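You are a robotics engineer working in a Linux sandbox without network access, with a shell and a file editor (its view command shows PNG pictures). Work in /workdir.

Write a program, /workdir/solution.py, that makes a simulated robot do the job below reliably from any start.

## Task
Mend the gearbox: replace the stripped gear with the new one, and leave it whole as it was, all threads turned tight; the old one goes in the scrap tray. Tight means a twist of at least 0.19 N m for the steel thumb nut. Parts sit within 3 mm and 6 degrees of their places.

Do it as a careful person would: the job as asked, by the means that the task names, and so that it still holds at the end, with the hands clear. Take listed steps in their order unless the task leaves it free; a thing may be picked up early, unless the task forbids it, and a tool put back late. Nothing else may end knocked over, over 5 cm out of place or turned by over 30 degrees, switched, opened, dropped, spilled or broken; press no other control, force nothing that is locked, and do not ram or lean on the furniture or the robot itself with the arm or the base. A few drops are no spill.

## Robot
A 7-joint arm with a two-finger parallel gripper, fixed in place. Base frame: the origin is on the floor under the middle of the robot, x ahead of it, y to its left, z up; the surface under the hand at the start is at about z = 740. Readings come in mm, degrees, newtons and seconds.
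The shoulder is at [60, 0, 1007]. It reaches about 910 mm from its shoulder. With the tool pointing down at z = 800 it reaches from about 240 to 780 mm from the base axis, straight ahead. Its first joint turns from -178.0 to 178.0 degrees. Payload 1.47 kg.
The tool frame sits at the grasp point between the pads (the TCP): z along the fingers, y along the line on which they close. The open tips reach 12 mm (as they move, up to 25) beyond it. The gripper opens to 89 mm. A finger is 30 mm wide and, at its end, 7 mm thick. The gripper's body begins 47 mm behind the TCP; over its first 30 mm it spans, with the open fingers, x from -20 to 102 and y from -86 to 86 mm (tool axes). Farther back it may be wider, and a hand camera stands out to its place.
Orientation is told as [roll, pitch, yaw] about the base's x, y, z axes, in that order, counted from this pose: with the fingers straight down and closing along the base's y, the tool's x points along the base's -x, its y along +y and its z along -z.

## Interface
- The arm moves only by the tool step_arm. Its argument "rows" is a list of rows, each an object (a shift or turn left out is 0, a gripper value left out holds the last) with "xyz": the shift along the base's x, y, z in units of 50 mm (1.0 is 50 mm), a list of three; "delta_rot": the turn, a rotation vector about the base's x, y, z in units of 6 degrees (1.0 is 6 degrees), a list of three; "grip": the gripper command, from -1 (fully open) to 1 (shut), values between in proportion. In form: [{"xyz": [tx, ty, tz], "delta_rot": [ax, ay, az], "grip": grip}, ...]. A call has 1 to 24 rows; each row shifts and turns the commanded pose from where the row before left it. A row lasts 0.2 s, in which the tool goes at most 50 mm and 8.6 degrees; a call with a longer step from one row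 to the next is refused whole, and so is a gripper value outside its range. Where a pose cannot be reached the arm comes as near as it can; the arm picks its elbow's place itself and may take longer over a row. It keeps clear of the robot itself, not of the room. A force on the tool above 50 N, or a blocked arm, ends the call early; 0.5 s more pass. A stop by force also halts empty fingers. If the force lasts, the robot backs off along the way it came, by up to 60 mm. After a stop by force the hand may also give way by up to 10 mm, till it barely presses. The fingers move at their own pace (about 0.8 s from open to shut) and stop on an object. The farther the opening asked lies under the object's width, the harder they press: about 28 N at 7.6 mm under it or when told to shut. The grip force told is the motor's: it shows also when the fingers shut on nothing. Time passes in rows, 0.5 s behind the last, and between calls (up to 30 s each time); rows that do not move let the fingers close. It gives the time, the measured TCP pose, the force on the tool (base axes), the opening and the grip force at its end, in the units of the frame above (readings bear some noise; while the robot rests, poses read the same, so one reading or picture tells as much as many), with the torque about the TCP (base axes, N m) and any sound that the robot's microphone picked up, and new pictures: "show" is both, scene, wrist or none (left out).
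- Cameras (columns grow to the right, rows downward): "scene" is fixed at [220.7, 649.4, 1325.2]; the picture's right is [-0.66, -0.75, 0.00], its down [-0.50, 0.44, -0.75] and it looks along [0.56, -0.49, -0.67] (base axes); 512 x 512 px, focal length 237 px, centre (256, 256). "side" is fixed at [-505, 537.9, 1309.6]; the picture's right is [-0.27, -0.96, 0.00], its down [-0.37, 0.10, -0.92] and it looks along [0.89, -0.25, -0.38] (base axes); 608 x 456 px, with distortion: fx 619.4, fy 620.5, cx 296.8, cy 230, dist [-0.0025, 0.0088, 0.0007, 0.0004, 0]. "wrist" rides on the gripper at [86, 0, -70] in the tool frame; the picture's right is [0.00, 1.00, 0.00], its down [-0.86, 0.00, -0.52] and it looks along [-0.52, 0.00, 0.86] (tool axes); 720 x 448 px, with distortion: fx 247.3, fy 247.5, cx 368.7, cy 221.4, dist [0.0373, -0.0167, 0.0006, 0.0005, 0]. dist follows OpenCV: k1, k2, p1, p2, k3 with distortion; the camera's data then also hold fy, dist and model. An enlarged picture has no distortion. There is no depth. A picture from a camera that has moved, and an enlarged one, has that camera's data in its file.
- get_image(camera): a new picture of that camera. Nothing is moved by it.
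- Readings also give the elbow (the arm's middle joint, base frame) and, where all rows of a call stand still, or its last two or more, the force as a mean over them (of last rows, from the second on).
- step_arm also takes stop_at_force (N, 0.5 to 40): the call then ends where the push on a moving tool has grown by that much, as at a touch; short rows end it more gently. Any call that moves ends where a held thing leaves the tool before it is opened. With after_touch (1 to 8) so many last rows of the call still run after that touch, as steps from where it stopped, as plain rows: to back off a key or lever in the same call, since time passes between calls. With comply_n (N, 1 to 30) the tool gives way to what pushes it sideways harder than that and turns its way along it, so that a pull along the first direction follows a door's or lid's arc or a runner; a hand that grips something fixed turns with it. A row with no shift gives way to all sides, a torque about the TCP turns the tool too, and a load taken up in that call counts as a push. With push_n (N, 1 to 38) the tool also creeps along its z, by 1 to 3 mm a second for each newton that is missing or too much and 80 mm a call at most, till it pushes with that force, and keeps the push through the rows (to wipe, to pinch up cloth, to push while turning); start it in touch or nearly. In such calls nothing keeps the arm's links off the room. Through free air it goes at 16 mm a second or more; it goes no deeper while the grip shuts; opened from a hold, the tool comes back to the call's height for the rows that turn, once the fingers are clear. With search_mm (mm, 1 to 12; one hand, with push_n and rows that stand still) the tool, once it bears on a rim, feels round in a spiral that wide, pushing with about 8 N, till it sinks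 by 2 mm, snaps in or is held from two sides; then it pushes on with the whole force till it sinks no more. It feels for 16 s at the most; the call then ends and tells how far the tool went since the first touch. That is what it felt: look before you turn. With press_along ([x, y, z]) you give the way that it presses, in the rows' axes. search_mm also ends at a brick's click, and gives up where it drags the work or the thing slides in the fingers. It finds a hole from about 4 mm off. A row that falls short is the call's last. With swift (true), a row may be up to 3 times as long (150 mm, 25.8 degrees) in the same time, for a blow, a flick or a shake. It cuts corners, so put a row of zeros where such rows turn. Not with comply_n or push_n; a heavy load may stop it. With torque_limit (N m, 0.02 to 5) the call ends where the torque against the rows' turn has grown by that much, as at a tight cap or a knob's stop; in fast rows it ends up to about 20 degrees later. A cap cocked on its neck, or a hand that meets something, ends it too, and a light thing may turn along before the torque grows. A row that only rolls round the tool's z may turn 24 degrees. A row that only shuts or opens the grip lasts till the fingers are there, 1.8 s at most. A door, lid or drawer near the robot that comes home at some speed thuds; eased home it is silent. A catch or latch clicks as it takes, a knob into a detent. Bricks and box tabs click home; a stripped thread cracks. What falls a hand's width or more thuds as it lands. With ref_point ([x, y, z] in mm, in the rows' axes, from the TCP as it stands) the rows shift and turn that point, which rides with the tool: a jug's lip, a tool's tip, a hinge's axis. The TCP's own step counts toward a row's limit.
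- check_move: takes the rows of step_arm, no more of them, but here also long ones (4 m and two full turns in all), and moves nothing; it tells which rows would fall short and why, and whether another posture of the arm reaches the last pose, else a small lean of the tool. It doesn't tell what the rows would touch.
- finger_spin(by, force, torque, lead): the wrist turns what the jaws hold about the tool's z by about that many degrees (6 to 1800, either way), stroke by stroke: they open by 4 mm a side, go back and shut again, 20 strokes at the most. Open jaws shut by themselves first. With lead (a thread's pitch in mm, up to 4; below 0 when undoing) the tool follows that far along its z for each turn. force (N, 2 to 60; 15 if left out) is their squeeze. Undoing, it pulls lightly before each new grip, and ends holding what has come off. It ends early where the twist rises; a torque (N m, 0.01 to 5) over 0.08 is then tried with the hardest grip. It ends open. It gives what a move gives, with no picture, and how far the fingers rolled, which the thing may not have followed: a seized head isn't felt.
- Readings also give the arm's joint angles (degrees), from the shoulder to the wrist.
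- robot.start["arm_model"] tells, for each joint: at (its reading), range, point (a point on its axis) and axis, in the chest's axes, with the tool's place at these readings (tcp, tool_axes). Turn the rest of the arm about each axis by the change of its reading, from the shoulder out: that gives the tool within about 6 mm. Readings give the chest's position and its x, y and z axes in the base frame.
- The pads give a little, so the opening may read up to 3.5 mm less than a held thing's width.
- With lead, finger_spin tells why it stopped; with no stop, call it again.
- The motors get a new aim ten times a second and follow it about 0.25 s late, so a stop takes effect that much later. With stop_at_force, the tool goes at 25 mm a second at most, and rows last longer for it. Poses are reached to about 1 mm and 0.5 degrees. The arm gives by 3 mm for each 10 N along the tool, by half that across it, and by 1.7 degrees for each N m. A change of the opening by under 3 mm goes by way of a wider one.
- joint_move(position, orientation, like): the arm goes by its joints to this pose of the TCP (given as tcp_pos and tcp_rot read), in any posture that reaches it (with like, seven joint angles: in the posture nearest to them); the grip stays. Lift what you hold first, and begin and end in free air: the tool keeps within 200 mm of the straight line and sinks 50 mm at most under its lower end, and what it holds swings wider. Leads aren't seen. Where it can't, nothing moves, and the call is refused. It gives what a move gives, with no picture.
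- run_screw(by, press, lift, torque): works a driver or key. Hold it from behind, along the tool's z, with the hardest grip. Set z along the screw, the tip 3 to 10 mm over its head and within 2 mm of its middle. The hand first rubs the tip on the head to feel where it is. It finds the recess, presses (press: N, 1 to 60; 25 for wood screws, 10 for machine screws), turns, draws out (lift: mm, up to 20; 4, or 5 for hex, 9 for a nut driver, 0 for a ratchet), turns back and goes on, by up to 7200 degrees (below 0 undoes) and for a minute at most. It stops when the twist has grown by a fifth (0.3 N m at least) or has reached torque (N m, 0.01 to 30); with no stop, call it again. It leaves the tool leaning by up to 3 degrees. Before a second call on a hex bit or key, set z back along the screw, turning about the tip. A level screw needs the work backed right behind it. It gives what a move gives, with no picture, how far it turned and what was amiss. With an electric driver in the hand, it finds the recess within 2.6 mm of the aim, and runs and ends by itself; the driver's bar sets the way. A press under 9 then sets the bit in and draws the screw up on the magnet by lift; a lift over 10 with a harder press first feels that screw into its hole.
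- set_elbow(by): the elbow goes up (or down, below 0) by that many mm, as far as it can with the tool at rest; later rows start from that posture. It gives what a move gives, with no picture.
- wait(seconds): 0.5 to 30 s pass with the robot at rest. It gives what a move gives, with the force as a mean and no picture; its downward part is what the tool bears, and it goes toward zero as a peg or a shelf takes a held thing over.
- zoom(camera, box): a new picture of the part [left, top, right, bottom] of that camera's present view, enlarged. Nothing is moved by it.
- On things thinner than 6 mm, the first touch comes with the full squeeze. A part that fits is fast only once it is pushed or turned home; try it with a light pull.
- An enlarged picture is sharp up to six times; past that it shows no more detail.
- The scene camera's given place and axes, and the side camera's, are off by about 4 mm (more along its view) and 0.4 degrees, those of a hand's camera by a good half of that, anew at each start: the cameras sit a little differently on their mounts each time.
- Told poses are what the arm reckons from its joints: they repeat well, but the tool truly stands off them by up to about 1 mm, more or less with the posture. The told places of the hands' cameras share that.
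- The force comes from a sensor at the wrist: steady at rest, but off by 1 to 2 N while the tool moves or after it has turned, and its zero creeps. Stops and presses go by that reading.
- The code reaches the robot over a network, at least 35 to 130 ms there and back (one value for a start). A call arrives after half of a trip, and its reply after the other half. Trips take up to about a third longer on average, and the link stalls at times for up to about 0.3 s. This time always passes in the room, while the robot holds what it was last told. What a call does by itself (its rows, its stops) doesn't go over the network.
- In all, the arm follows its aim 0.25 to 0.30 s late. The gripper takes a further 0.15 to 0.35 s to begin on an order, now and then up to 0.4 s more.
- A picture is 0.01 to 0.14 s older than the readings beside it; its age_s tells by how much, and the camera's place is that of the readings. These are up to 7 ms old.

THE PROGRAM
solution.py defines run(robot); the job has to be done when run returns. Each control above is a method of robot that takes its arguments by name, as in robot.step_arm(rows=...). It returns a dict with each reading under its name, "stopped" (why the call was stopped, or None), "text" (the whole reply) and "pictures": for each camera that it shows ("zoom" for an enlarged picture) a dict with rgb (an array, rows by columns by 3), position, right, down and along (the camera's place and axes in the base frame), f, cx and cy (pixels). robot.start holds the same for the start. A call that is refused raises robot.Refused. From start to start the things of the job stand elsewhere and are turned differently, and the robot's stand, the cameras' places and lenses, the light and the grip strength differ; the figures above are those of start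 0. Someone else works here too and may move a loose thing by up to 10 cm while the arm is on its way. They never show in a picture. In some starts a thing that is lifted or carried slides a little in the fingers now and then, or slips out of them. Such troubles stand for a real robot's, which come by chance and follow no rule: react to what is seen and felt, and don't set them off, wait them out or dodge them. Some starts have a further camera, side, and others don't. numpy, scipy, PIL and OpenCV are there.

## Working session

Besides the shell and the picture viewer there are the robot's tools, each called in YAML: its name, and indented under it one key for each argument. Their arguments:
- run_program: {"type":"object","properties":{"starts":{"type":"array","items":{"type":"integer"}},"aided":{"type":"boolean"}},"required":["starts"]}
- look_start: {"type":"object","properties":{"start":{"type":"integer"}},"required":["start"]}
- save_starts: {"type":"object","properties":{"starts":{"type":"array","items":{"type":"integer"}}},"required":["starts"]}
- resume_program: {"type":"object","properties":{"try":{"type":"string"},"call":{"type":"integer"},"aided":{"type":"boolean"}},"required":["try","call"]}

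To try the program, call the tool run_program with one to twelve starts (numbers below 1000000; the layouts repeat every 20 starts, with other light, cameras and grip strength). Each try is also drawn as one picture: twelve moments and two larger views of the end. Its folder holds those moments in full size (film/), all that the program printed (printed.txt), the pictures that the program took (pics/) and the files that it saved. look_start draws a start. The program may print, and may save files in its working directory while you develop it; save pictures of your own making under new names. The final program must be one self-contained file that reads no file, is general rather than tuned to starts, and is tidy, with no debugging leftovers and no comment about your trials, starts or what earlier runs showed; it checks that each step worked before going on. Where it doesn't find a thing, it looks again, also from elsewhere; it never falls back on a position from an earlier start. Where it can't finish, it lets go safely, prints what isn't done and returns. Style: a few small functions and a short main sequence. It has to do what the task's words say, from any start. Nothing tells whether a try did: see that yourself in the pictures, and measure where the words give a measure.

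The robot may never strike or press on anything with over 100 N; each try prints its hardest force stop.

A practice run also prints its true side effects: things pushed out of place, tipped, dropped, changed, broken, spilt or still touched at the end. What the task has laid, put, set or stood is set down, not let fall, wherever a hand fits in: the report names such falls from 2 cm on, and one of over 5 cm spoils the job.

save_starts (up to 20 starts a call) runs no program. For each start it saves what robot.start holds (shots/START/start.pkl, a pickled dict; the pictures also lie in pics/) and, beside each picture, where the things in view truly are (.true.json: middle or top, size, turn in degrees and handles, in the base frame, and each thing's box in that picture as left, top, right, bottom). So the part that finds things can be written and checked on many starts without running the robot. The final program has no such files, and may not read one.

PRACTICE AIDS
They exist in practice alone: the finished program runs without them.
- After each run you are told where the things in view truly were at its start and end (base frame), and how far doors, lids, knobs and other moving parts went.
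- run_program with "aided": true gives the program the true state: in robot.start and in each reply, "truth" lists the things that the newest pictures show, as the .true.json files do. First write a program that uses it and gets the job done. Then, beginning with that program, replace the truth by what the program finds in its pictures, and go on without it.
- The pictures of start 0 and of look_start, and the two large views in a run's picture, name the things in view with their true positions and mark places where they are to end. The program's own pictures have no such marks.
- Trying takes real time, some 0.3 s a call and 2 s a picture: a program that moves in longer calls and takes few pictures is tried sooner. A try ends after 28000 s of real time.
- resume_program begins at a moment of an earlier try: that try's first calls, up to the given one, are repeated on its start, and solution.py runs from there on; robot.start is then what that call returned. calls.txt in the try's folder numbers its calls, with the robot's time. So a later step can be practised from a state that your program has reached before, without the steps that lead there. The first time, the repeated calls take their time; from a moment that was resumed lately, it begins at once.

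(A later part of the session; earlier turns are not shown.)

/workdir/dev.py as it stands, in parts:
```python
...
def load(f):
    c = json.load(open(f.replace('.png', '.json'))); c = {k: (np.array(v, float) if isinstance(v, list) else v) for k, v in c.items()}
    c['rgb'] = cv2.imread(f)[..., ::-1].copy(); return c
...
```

```bash
cd /workdir; cat runs/033_start113/printed.txt; sed -n 100,160p runs/033_start113/calls.txt | tr '\n' ';'; python3 - <<'E'
import glob,cv2,json,numpy as np
d='/workdir/runs/033_start113'
calls=[l.split() for l in open(d+'/calls.txt')]
zs=[c for c in calls if c[3]=='zoom']; fs=sorted(glob.glob(d+'/pics/*zoom.png')); print(len(zs),len(fs))
ims=[]
for c,f in zip(zs,fs):
    if 102<=int(c[0])<=150:
        j=json.load(open(f[:-3]+'json')); print(c[0],f[-12:],np.round(j['position']),np.round(j['along'],2))
        im=cv2.resize(cv2.imread(f),(400,260)); cv2.putText(im,c[0],(5,20),0,.7,(0,255,255),2); ims.append(im)
while len(ims)%4: ims.append(ims[0]*0)
cv2.imwrite('/workdir/my/m41.png',np.vstack([np.hstack(ims[i:i+4]) for i in range(0,len(ims),4)]))
E
```

```text
lay the stripped gear in the scrap tray: the stripped gear is not in the tray
Thumb nut 1 is tightened to 0.29 N m.
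Thumb nut 2 is tightened to 0.30 N m.
The gearbox is mended.
100 236.7 s step_arm;101 237.9 s step_arm;102 239.1 s step_arm;103 240.3 s step_arm;104 240.3 s zoom;105 242.7 s step_arm;106 242.7 s zoom;107 244.8 s step_arm;108 244.8 s zoom;109 246.7 s step_arm;110 248.7 s step_arm;111 250.7 s step_arm;112 251.8 s step_arm;113 253.8 s step_arm;114 257.8 s step_arm;115 257.9 s zoom;116 259.5 s step_arm;117 262.4 s step_arm;118 262.5 s zoom;119 265.7 s step_arm;120 268.4 s step_arm;121 269.6 s step_arm;122 270.8 s step_arm;123 272.2 s step_arm;124 272.2 s zoom;125 275.9 s step_arm;126 275.9 s zoom;127 282.2 s step_arm;128 282.4 s zoom;129 285.6 s step_arm;130 285.6 s zoom;131 286.9 s step_arm;132 286.9 s zoom;133 288.8 s step_arm;134 290.8 s step_arm;135 292.8 s step_arm;136 294.1 s step_arm;137 296.1 s step_arm;138 299.5 s step_arm;139 299.6 s zoom;140 301.3 s step_arm;141 304.1 s step_arm;142 304.2 s zoom;143 307.5 s step_arm;144 309.0 s step_arm;145 310.2 s step_arm;146 311.5 s step_arm;147 312.7 s step_arm;148 312.7 s zoom;149 316.6 s step_arm;150 316.6 s zoom;151 319.5 s step_arm;152 319.6 s zoom;153 321.5 s step_arm;154 324.9 s step_arm;155 326.9 s step_arm;156 328.1 s step_arm;157 330.1 s step_arm;158 333.5 s step_arm;159 334.9 s step_arm;160 334.9 s zoom;46 46
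104 129_zoom.png [413. 512. 943.] [-0.47 -0.22 -0.86]
106 132_zoom.png [486. 364. 942.] [-0.47 -0.22 -0.86]
108 134_zoom.png [521. 384. 942.] [-0.49 -0.17 -0.85]
115 142_zoom.png [496. 476. 941.] [ 0.53  0.03 -0.85]
118 145_zoom.png [461. 470. 890.] [ 0.52  0.03 -0.86]
124 152_zoom.png [461. 470. 943.] [ 0.51  0.03 -0.86]
126 154_zoom.png [463. 459. 943.] [ 0.5   0.1  -0.86]
128 156_zoom.png [ 524.  557. 1053.] [ 0.14 -0.49 -0.86]
130 158_zoom.png [416. 437. 942.] [ 0.15 -0.49 -0.86]
132 161_zoom.png [412. 435. 942.] [ 0.18 -0.49 -0.86]
139 168_zoom.png [498. 477. 941.] [ 0.52  0.03 -0.85]
142 172_zoom.png [462. 470. 891.] [ 0.51  0.03 -0.86]
148 178_zoom.png [460. 472. 943.] [ 0.52  0.02 -0.86]
150 180_zoom.png [487. 363. 942.] [-0.47 -0.22 -0.85]
```

View /workdir/my/m41.png

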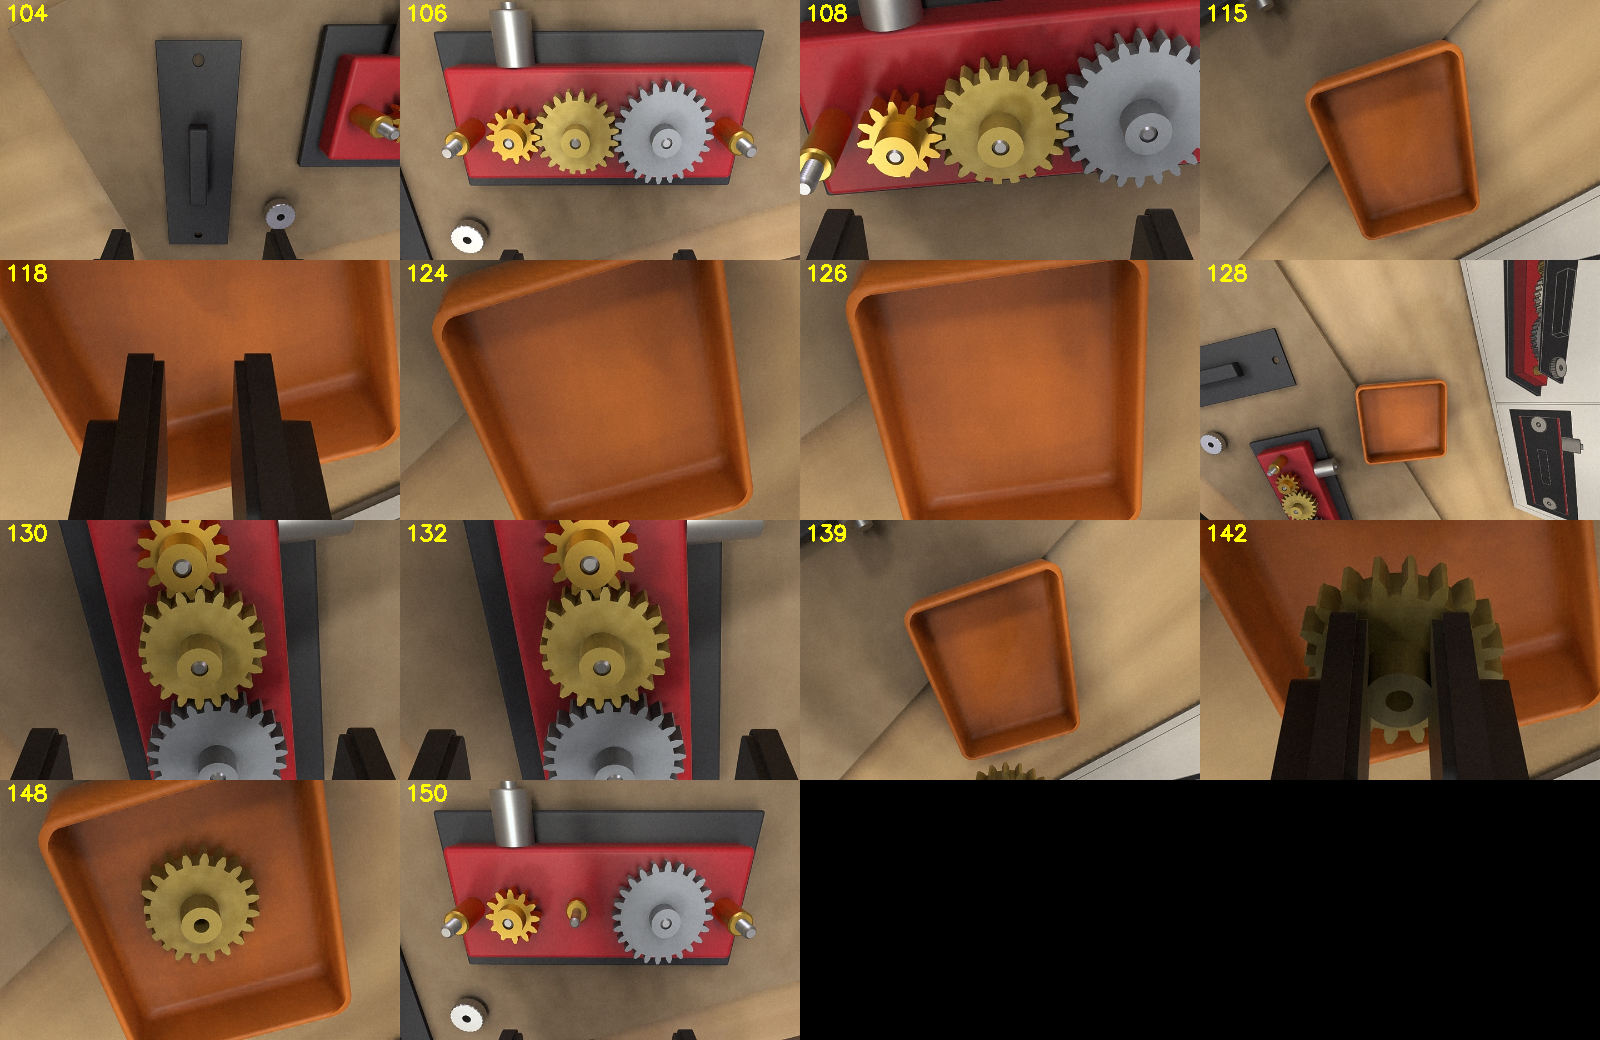

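```bash
cd /workdir && cp solution.py /tmp/solution_033.py && cat > solution.py <<'E'
def run(robot):
    print(robot.start["text"])
    print(robot.wait(seconds=0.5)["text"][:330])
    robot.zoom(camera="wrist", box=[270, 200, 470, 330])
E
```

```text
(no output)
```

resume_program:
  try: "033_start113"
  call: 112

```text
start 113: the program ran to its end; ended at 253 s after 2 calls; force stops 1, the hardest at 50 N; side effects: gb worn is still touched; picture: runs/034_start113/film.png
truly, at the start (base frame, mm): gearbox housing middle [451.0, 347.0, 784.0], turned -64.0 degrees; large gear middle [460.0, 315.0, 796.0], turned -64.0 degrees; new gear middle [600.0, 278.0, 759.0], turned -124.0 degrees; gear cover middle [446.0, 344.0, 815.0], turned -64.0 degrees; steel thumb nut middle [416.0, 407.0, 817.0], turned -64.0 degrees; steel thumb nut middle [476.0, 282.0, 817.0], turned -64.0 degrees; stripped gear middle [442.0, 355.0, 796.0], turned -64.0 degrees; scrap top [544.0, 476.0, 752.0], turned 17.0 degrees; brown work mat middle [475.0, 336.0, 745.0], turned -45.0 degrees; scrap tray middle [545.0, 477.0, 762.0], turned 17.0 degrees; red t-shirt middle [312.0, 802.0, 779.0], its own corners (two of the hem, then the upper outer ends) [[373.0, 778.0, 745.0], [304.0, 780.0, 745.0], [245.0, 886.0, 745.0], [323.0, 847.0, 745.0]], the middle of its top edge [314.0, 826.0, 823.0], 17% lying open
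truly, at the end (base frame, mm): gearbox housing middle [451.0, 347.0, 784.0], turned -64.0 degrees; brass pinion middle [427.0, 384.0, 796.0], turned -62.0 degrees; large gear middle [460.0, 314.0, 796.0], turned -64.0 degrees; new gear middle [600.0, 278.0, 759.0], turned -124.0 degrees; gear cover middle [335.0, 476.0, 760.0], turned -155.0 degrees; steel thumb nut middle [326.0, 396.0, 758.0], turned 65.0 degrees; steel thumb nut middle [534.0, 215.0, 758.0], turned 51.0 degrees; stripped gear middle [442.0, 355.0, 796.0], turned -63.0 degrees; scrap top [544.0, 476.0, 752.0], turned 18.0 degrees; brown work mat middle [475.0, 336.0, 745.0], turned -45.0 degrees; scrap tray middle [545.0, 477.0, 762.0], turned 18.0 degrees; gearbox leaflet middle [693.0, 618.0, 873.0], turned -54.0 degrees
t: 251.8
tcp_pos: [440.2, 354.6, 821.1]
tcp_rot: [0.2, 0.1, -160.3]
ft_force: [-0.1, -0.1, 0.7]
mean force: [-0.69, -0.73, 3.35]
moment: [-0.02, 0.03, 0.0]
gripper_width: 14.1
finger_force: 25.6
joint angles: [26.5, 21.5, 17.5, 115.8, -9.5, 44.0, 30.0]
elbow: [191.0, 83.2, 1261.0]
joints allow a turn about the tool's z of: [160.0, -240.0]
chest position: [-0.0, 0.0, 1007.1]
chest axes: [[1.0, 0.0, 0.0], [0.0, 1.0, 0.0], [0.0, 0.0, 1.0]]
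stops so far: 1, the hardest at 50 N
stopped in row 1: the force on the tool passed its limit at 50 N (the readings are from after the stop); the commanded pose is now the measured one
t: 252.9
tcp_pos: [439.8, 354.7, 821.1]
tcp_rot: [0.2, 0.1, -160.3]
ft_force: [-0.1, -0.5, -0.3]
mean force: [0.27, -0.85, 0.21]
moment: [-0.01, -0.01, 0.0]
gripper_width: 14.1
finger_force: 1.1
joint angles: [26.5, 21.5, 17.5, 115.8, -9.5, 44.0, 30.0]
elbow: [191.0, 83.2, 1261.0]
chest position: [-0.0, 0.0, 1007.1]
chest axes:
```

resume_program:
  try: "033_start113"
  call: 111

```text
start 113: the program ran to its end; ended at 252 s after 2 calls; force stops 0; side effects: gb pinion is still touched; picture: runs/035_start113/film.png
truly, at the start (base frame, mm): gearbox housing middle [451.0, 347.0, 784.0], turned -64.0 degrees; large gear middle [460.0, 315.0, 796.0], turned -64.0 degrees; new gear middle [600.0, 278.0, 759.0], turned -124.0 degrees; gear cover middle [446.0, 344.0, 815.0], turned -64.0 degrees; steel thumb nut middle [416.0, 407.0, 817.0], turned -64.0 degrees; steel thumb nut middle [476.0, 282.0, 817.0], turned -64.0 degrees; stripped gear middle [442.0, 355.0, 796.0], turned -64.0 degrees; scrap top [544.0, 476.0, 752.0], turned 17.0 degrees; brown work mat middle [475.0, 336.0, 745.0], turned -45.0 degrees; scrap tray middle [545.0, 477.0, 762.0], turned 17.0 degrees; red t-shirt middle [312.0, 802.0, 779.0], its own corners (two of the hem, then the upper outer ends) [[373.0, 778.0, 745.0], [304.0, 780.0, 745.0], [245.0, 886.0, 745.0], [323.0, 847.0, 745.0]], the middle of its top edge [314.0, 826.0, 823.0], 17% lying open
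truly, at the end (base frame, mm): gearbox housing middle [451.0, 347.0, 784.0], turned -64.0 degrees; brass pinion middle [427.0, 384.0, 796.0], turned -64.0 degrees; large gear middle [460.0, 314.0, 796.0], turned -64.0 degrees; new gear middle [600.0, 278.0, 759.0], turned -124.0 degrees; gear cover middle [335.0, 476.0, 760.0], turned -155.0 degrees; steel thumb nut middle [326.0, 396.0, 758.0], turned 65.0 degrees; steel thumb nut middle [534.0, 214.0, 758.0], turned 51.0 degrees; stripped gear middle [442.0, 355.0, 796.0], turned -64.0 degrees; scrap top [544.0, 476.0, 752.0], turned 18.0 degrees; brown work mat middle [475.0, 336.0, 745.0], turned -45.0 degrees; scrap tray middle [545.0, 477.0, 762.0], turned 18.0 degrees; gearbox leaflet middle [693.0, 618.0, 873.0], turned -54.0 degrees
t: 250.7
tcp_pos: [440.3, 354.6, 822.1]
tcp_rot: [-0.2, 0.0, -160.3]
ft_force: [-0.3, -0.6, 3.1]
moment: [0.07, -0.02, 0.02]
gripper_width: 25.0
finger_force: 0.2
joint angles: [26.1, 21.4, 17.7, 115.8, -8.9, 44.0, 29.4]
elbow: [191.0, 82.0, 1261.9]
joints allow a turn about the tool's z of: [160.0, -240.0]
chest position: [-0.0, -0.1, 1007.1]
chest axes: [[1.0, 0.0, 0.0], [0.0, 1.0, 0.0001], [0.0, -0.0001, 1.0]]
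t: 251.7
tcp_pos: [440.3, 354.6, 822.0]
tcp_rot: [-0.3, 0.0, -160.3]
ft_force: [-0.2, -0.6, 2.9]
mean force: [-0.24, -0.6, 3.04]
moment: [0.09, -0.03, 0.0]
gripper_width: 25.0
finger_force: 0.0
joint angles: [26.1, 21.4, 17.7, 115.8, -8.9, 44.0, 29.4]
elbow: [191.0, 82.0, 1261.9]
chest position: [-0.0, 0.0, 1007.1]
chest axes: [
```

```bash
cd /workdir && ./build.sh && md5sum solution.py /tmp/solution_033.py && cat src/e_hand.py && cat src/b_parts.py
```

```text
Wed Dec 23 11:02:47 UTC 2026
18b0f61fe9195fe0cd227d2d3373ca0a  solution.py
18b0f61fe9195fe0cd227d2d3373ca0a  /tmp/solution_033.py
# ---------------------------------------------------------------- the hand

WRIST_HEIGHT, WRIST_OFFSET, ARM_LENGTH = 247, 76, 643
SHUT, OPEN = 0, 60
TIPS = 25.0


def azimuth(p):
    return bearing((p - SHOULDER).T)


def wrist_angle(pose):
    """The last joint's angle at a pose of the hand, with the elbow up."""
    return wrap(azimuth(pose.p) - 180 - pose.yaw)


def with_wrist(p, angle):
    return upright(p, azimuth(np.array(p)) - 180 - angle)


def lean_of(pose):
    return turn_between(upright(pose.p, pose.yaw), pose)


def overreach(pose):
    """By how much the wrist would lie beyond the arm's length."""
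    back = np.cross(pose.R[:, 2], polar(WRIST_OFFSET, azimuth(pose.p) + 90))
    return np.linalg.norm(pose @ (UP * WRIST_HEIGHT) + back - SHOULDER) - ARM_LENGTH


def within_reach(pose):
    """The pose, or if that is too far, the same place of the pads with the hand leaning back."""
    pads, leaned = pose @ (-20 * UP), pose
    for angle in range(1, 41):
        if overreach(leaned) > 0:
            leaned = Pose(pads, rotation(polar(angle, azimuth(pose.p) - 90)) @ pose.R) @ Pose(20 * UP)
    return leaned


def in_the_way(points, opening):
    """How many of the points, given from between the finger tips, lie in the path of the fingers as they come down."""
    x, y, z = points.T
    return np.sum((z > -2) & (abs(x) < 19) & (abs(y) < opening / 2 + 11 + 0.7 * np.maximum(z - 12, 0)))


def row(shift=(0, 0, 0), turn=(0, 0, 0)):
    return {"xyz": [float(v) / 50 for v in shift], "delta_rot": [float(v) / 6 for v in turn]}


def grip_row(opening):
    return {"grip": float(np.clip(1 - opening / 44.4, -1, 1))}


def even_rows(count, shift, turn=(0, 0, 0)):
    """A move in even rows, each a whole number of the arm's 0.1 mm steps."""
    count = max(1, int(np.ceil(count)))
    return [row(step, np.divide(turn, count)) for step in np.diff(np.linspace(0, shift, count + 1).round(1), axis=0)]


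def roll_rows(angle, rise=0.0, step=23.9):
    """Rows that turn the upright hand anticlockwise, as seen from above."""
    return even_rows(abs(angle) / step, UP * rise, UP * angle)


def hand_mask(picture, mount, opening):
    """1 for the pixels that the hand leaves free."""
    free = np.ones(picture["rgb"].shape[:2], np.uint8)
    inner, tip = opening / 2 - 0.5, -np.interp(opening, [25, 43, 60, 89], [TIPS, 24, 21, 12]) - 0.5
    pad = [(x, inner + y, tip + z) for x in (-15.5, 15.5) for y in (0, 9) for z in (0, 45)]
    link = [(x, y, z) for x in (-15.5, 15.5) for y, z in ((inner, tip + 15), (inner + 13, tip + 15), (inner, 47), (90, 47))]
    body = [(x, y, 45) for x in (-30, 20) for y in (0, 70)]
    for corners in (pad, link, body):
        for side in (1, -1):
            blank(free, pixels(picture, mount, np.multiply(corners, [1, side, 1])))
    return free


class Hand:
    """The gripper. Its frame lies in the TCP, with z up, y along the jaws' travel and the camera on the side of -x."""

    def __init__(self, robot):
        self.robot, self.now = robot, robot.start
        self.aim = self.pose
        self.lens = robot.start["pictures"]["wrist"]
        self.mount = self.pose.inv() @ camera_pose(self.lens)
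        self.mount_error = Pose()

    @property
    def pose(self):
        return Pose(self.now["tcp_pos"], Rotation.from_euler("xyz", self.now["tcp_rot"], degrees=True).as_matrix())

    @property
    def opening(self):
        return self.now["gripper_width"]

    @property
    def empty(self):
        """Whether the jaws have shut on nothing."""
        return self.opening < 5

    @property
    def twist(self):
        return self.now["moment"][2]

    @property
    def wrist(self):
        joint = self.now["joint angles"][6]
        return joint + wrap(wrist_angle(self.aim) - joint)

    def send(self, rows, **options):
        """Run rows and keep track of the commanded pose. Tells whether they were stopped."""
        for first in range(0, len(rows), 24):
            self.now = self.robot.step_arm(rows=rows[first:first + 24], **options)
            for done in rows[first:first + 24]:
                done = {**row(), **done}
                self.aim = self.aim.moved(np.multiply(done["xyz"], 50), np.multiply(done["delta_rot"], 6))
            astray = np.linalg.norm(self.pose.p - self.aim.p) > 5 or np.linalg.norm(turn_between(self.aim, self.pose)) > 2
            if not self.now["stopped"] and (astray or np.linalg.norm(self.pose.p - self.aim.p) > 1.2): log('off', self.pose.p - self.aim.p, turn_between(self.aim, self.pose))
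            if self.now["stopped"] or astray or "push_n" in options:
                self.aim = self.pose
            if self.now["stopped"]:
                return True
        return False

    def path(self, goals, pace):
        """Rows through the goals, turning the way that keeps the wrist off its end stop."""
        rows, here, wrist = [], self.aim, self.wrist
        for goal in goals:
            spin = wrap(azimuth(goal.p) - azimuth(here.p)) + wrist - wrist_angle(goal)
            shift, lean, sway = goal.p - here.p, lean_of(here), lean_of(goal) - lean_of(here)
            rate = 23.9 if np.allclose([shift, lean, sway], 0, atol=1e-6) else 8
            count = int(np.ceil(max(np.linalg.norm(shift) / pace, (abs(spin) + np.linalg.norm(sway)) / rate, 1)))
            poses = [upright(here.p, here.yaw + spin * t).moved(shift * t, lean + sway * t) for t in np.linspace(0, 1, count + 1)]
            rows += [row(b.p.round(1) - a.p.round(1), turn_between(a, b)) for a, b in zip(poses, poses[1:])]
            here, wrist = goal, wrist_angle(goal)
        return rows

    def move(self, *goals, opening=None, pace=35, **options):
        rows = self.path(goals, pace)
        if opening is not None:
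            rows[0].update(grip_row(opening))
        if self.send(rows + [row()], **options) or np.linalg.norm(self.pose.p - goals[-1].p) > 6:
            self.send([row()])
            self.aim = self.pose
            raise Failed("a move was cut short")

    def feel(self, shift, force=4, pace=1.5):
        """Move gently until something resists; tells whether it did."""
        return self.send(even_rows(np.linalg.norm(shift) / pace, shift), stop_at_force=force)

    def feel_round(self):
        """Push lightly and circle, so that a held part finds its way onto a pin."""
        self.send([row()] * 3, push_n=6, search_mm=3); log('search')

    def grip(self, opening):
        self.send([grip_row(opening)])

    def let_go(self):
        self.grip(self.opening + 10)

    def expect(self, width):
        """Make sure that the shut jaws hold something of this width; otherwise let go."""
        if abs(self.opening - width) > 4:
            self.let_go()
            raise Failed("the grip has missed")

    def raise_elbow(self, goal):
        """Go to a free, upright pose in the plain posture, with the elbow up."""
        like = [float(azimuth(goal.p)), 0, 0, 105, 0, 75, float(wrist_angle(goal))]
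        goal = Pose(goal.p.round(1), goal.R)
        self.now = self.robot.joint_move(position=goal.p.tolist(), orientation=[0, 0, float(goal.yaw)], like=like)
        self.aim = goal if np.linalg.norm(self.pose.p - goal.p) < 3 else self.pose

    def annotate(self, picture):
        """Add the camera's corrected pose and the part of the picture that the hand leaves free."""
        return dict(picture, camera=camera_pose(picture) @ self.mount_error,
                    free=hand_mask(picture, self.mount @ self.mount_error, self.opening))

    def look(self, points=None, margin=0):
        """A picture from the hand's camera, enlarged to the given points and a margin round them."""
        if points is None:
            return self.annotate(self.robot.get_image(camera="wrist")["pictures"]["wrist"])
        points = np.reshape(points, (-1, 1, 3)) + polar(margin, np.arange(0, 360, 45))
        size = np.array(self.lens["rgb"].shape[1::-1])
        uv = np.clip(pixels(self.lens, self.pose @ self.mount @ self.mount_error, points).reshape(-1, 2), 0, size)
        half = np.maximum(np.ptp(uv, axis=0) / 2, size / 12)
        middle = np.clip((uv.max(0) + uv.min(0)) / 2, half, size - half)
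        box = np.rint([middle - half, middle + half]).astype(int).ravel().tolist()
        return self.annotate(self.robot.zoom(camera="wrist", box=box)["pictures"]["zoom"])

    def look_round(self, points=None, margin=0):
        """Four pictures, a quarter turn of the wrist apart."""
        pictures, turn = [self.look(points, margin)], np.sign(self.wrist) * 90
        for _ in range(3):
            self.send(roll_rows(turn) + [row()])
            pictures.append(self.look(points, margin))
        return pictures
# ---------------------------------------------------------------- the parts

def gear_rim(count):
    flank = [(count + rise, np.degrees(half / (count + rise))) for rise, half in ((-2.3, 1.57), (-0.44, 1.6), (1.86, 0.65))]
    return toothed(count, [(r, -a) for r, a in flank] + flank[::-1], 8, 2.5)


def knurls(radius, z):
    """Half of a thumb nut's rim."""
    rim = toothed(24, [(radius, 0), (radius - 0.5, 7.5)], z, np.inf)
    return rim[rim[..., 0].mean(1) > 2]


# The gearbox's frame is that of its cover when fitted.
STUDS = [Pose([x, 0, 4]) for x in (-69, 69)]
PINION_SEAT, GEAR_SEAT, WHEEL_SEAT = (Pose([x, 0, -18]) for x in (-44, -11.5, 33))
BOX_HEIGHT, RIB_HEIGHT, STUD_HEIGHT = 55, 18, 7
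PITCH, THREAD_LENGTH = 1.0, 6.0
MAT_SIZE, MAT_THICKNESS, TRAY_FLOOR = (560, 245), 11, 4

GEAR_BORE, NUT_BORE, STUD_TOP = circle(2.7, 17, 20), circle(3.25, 14), circle(2.05, STUD_HEIGHT)
HUB = joined(circle(7.1, 17), GEAR_BORE)
NUT_RIMS = joined(knurls(12, 14), knurls(12.5, 5.5) * [-1, 1, 1])
PLATE, RIB = rectangle(160, 54, 4, 5), rectangle(56, 14, RIB_HEIGHT, 5)
HOUSING = joined(rectangle(160, 54, -18, 5), rectangle(184, 78, -47, 5))
CLOSED_BOX = joined(PLATE, *(stud @ circle(12, 14) for stud in STUDS))
OPEN_BOX = joined(PINION_SEAT @ HUB, WHEEL_SEAT @ HUB, *(stud @ STUD_TOP[::2] for stud in STUDS))
BOX_EDGES, LID = joined(OPEN_BOX, HOUSING), joined(PLATE, RIB)

# outline: its edges as seen from above, about `top` over its underside; size: length and width; period: the turn after
# which it looks the same; grip: its width between the pads; tips: the finger tips' height on it; waists: the height of
# its wheel's middle when it lies upright, on its rim and upside down.
Kind = namedtuple("Kind", "outline top size period grip tips waists", defaults=[None] * 3)
GEAR = Kind(joined(gear_rim(20), HUB), 17, (44, 44), 18, 14.2, 9, (4, 21.7, 13))
UPTURNED_GEAR = GEAR._replace(outline=joined(gear_rim(20) + 9 * UP, GEAR_BORE, GEAR_BORE), grip=43.4)
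NUT = Kind(joined(circle(11.75, 14, 36), NUT_BORE), 14, (25, 25), 1, 24.3, 2.5, (9.5, 12.2, 4.5))
COVER = Kind(joined(PLATE, *(stud @ circle(3.7, 0, 16) for stud in STUDS)), 4, (160, 54), 180, 14.1, 6)
TRAY = Kind(joined(rectangle(100, 85, 28, 3), rectangle(94, 79, 28, 8), rectangle(92, 77, TRAY_FLOOR, 10)), 28, (100, 85), 180)


def flat_nut(quarters):
    """The bore of an upright or upturned nut and the rims whose bevels don't show from -x: far upper and near lower."""
    return joined(NUT_BORE, NUT_RIMS + (NUT.waists[quarters] - NUT.waists[0]) * UP)


def nut_on_rim(eye):
    """The edges that show from a point of a nut that lies on its rim, with its collar toward +x."""
    pose = Pose(NUT.waists[1] * UP, rotation([0, -90, 0])) @ Pose(-NUT.waists[0] * UP)
    eye, drums = pose.inv() @ eye, [(12, 5, 14, 20), (7, 0, 5, 180)]
    sides = [polar(radius, bearing(eye) + side, [z, z + 1]) for radius, bottom, top, spacing in drums
             for side in range(-90, 91, spacing) for z in np.arange(bottom + 1, top - 1, 2.5)]
    edges = joined(sides, NUT.outline, circle(11.75, 5, 36), circle(7, 0), circle(3.25, 0))
    x, y, z = (edges.mean(1) + np.arange(1.5, 40, 1.5)[:, None, None] * eye / np.linalg.norm(eye)).T
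    hidden = sum((np.hypot(x, y) < radius - 0.4) & (bottom < z) & (z < top) for radius, bottom, top, _ in drums)
    return pose @ edges[~hidden.any(1)]


class Part:
    """A loose thing: the pose where it was last seen or lost, and the quarter turns by which it has tumbled over there."""

    def __init__(self, name, kind):
        self.name, self.kind = name, kind
        self.pose, self.lost, self.quarters = None, False, 0

    @property
    def on_rim(self):
        return self.quarters == 1

    @property
    def shape(self):
        return UPTURNED_GEAR if self.kind is GEAR and self.quarters else self.kind

    @property
    def edges(self):
        return self.pose @ self.shape.outline

    @property
    def hull(self):
        return self.pose @ joined(self.shape.outline * [1.2, 1.2, 1], self.kind.outline * [1, 1, 0])
```

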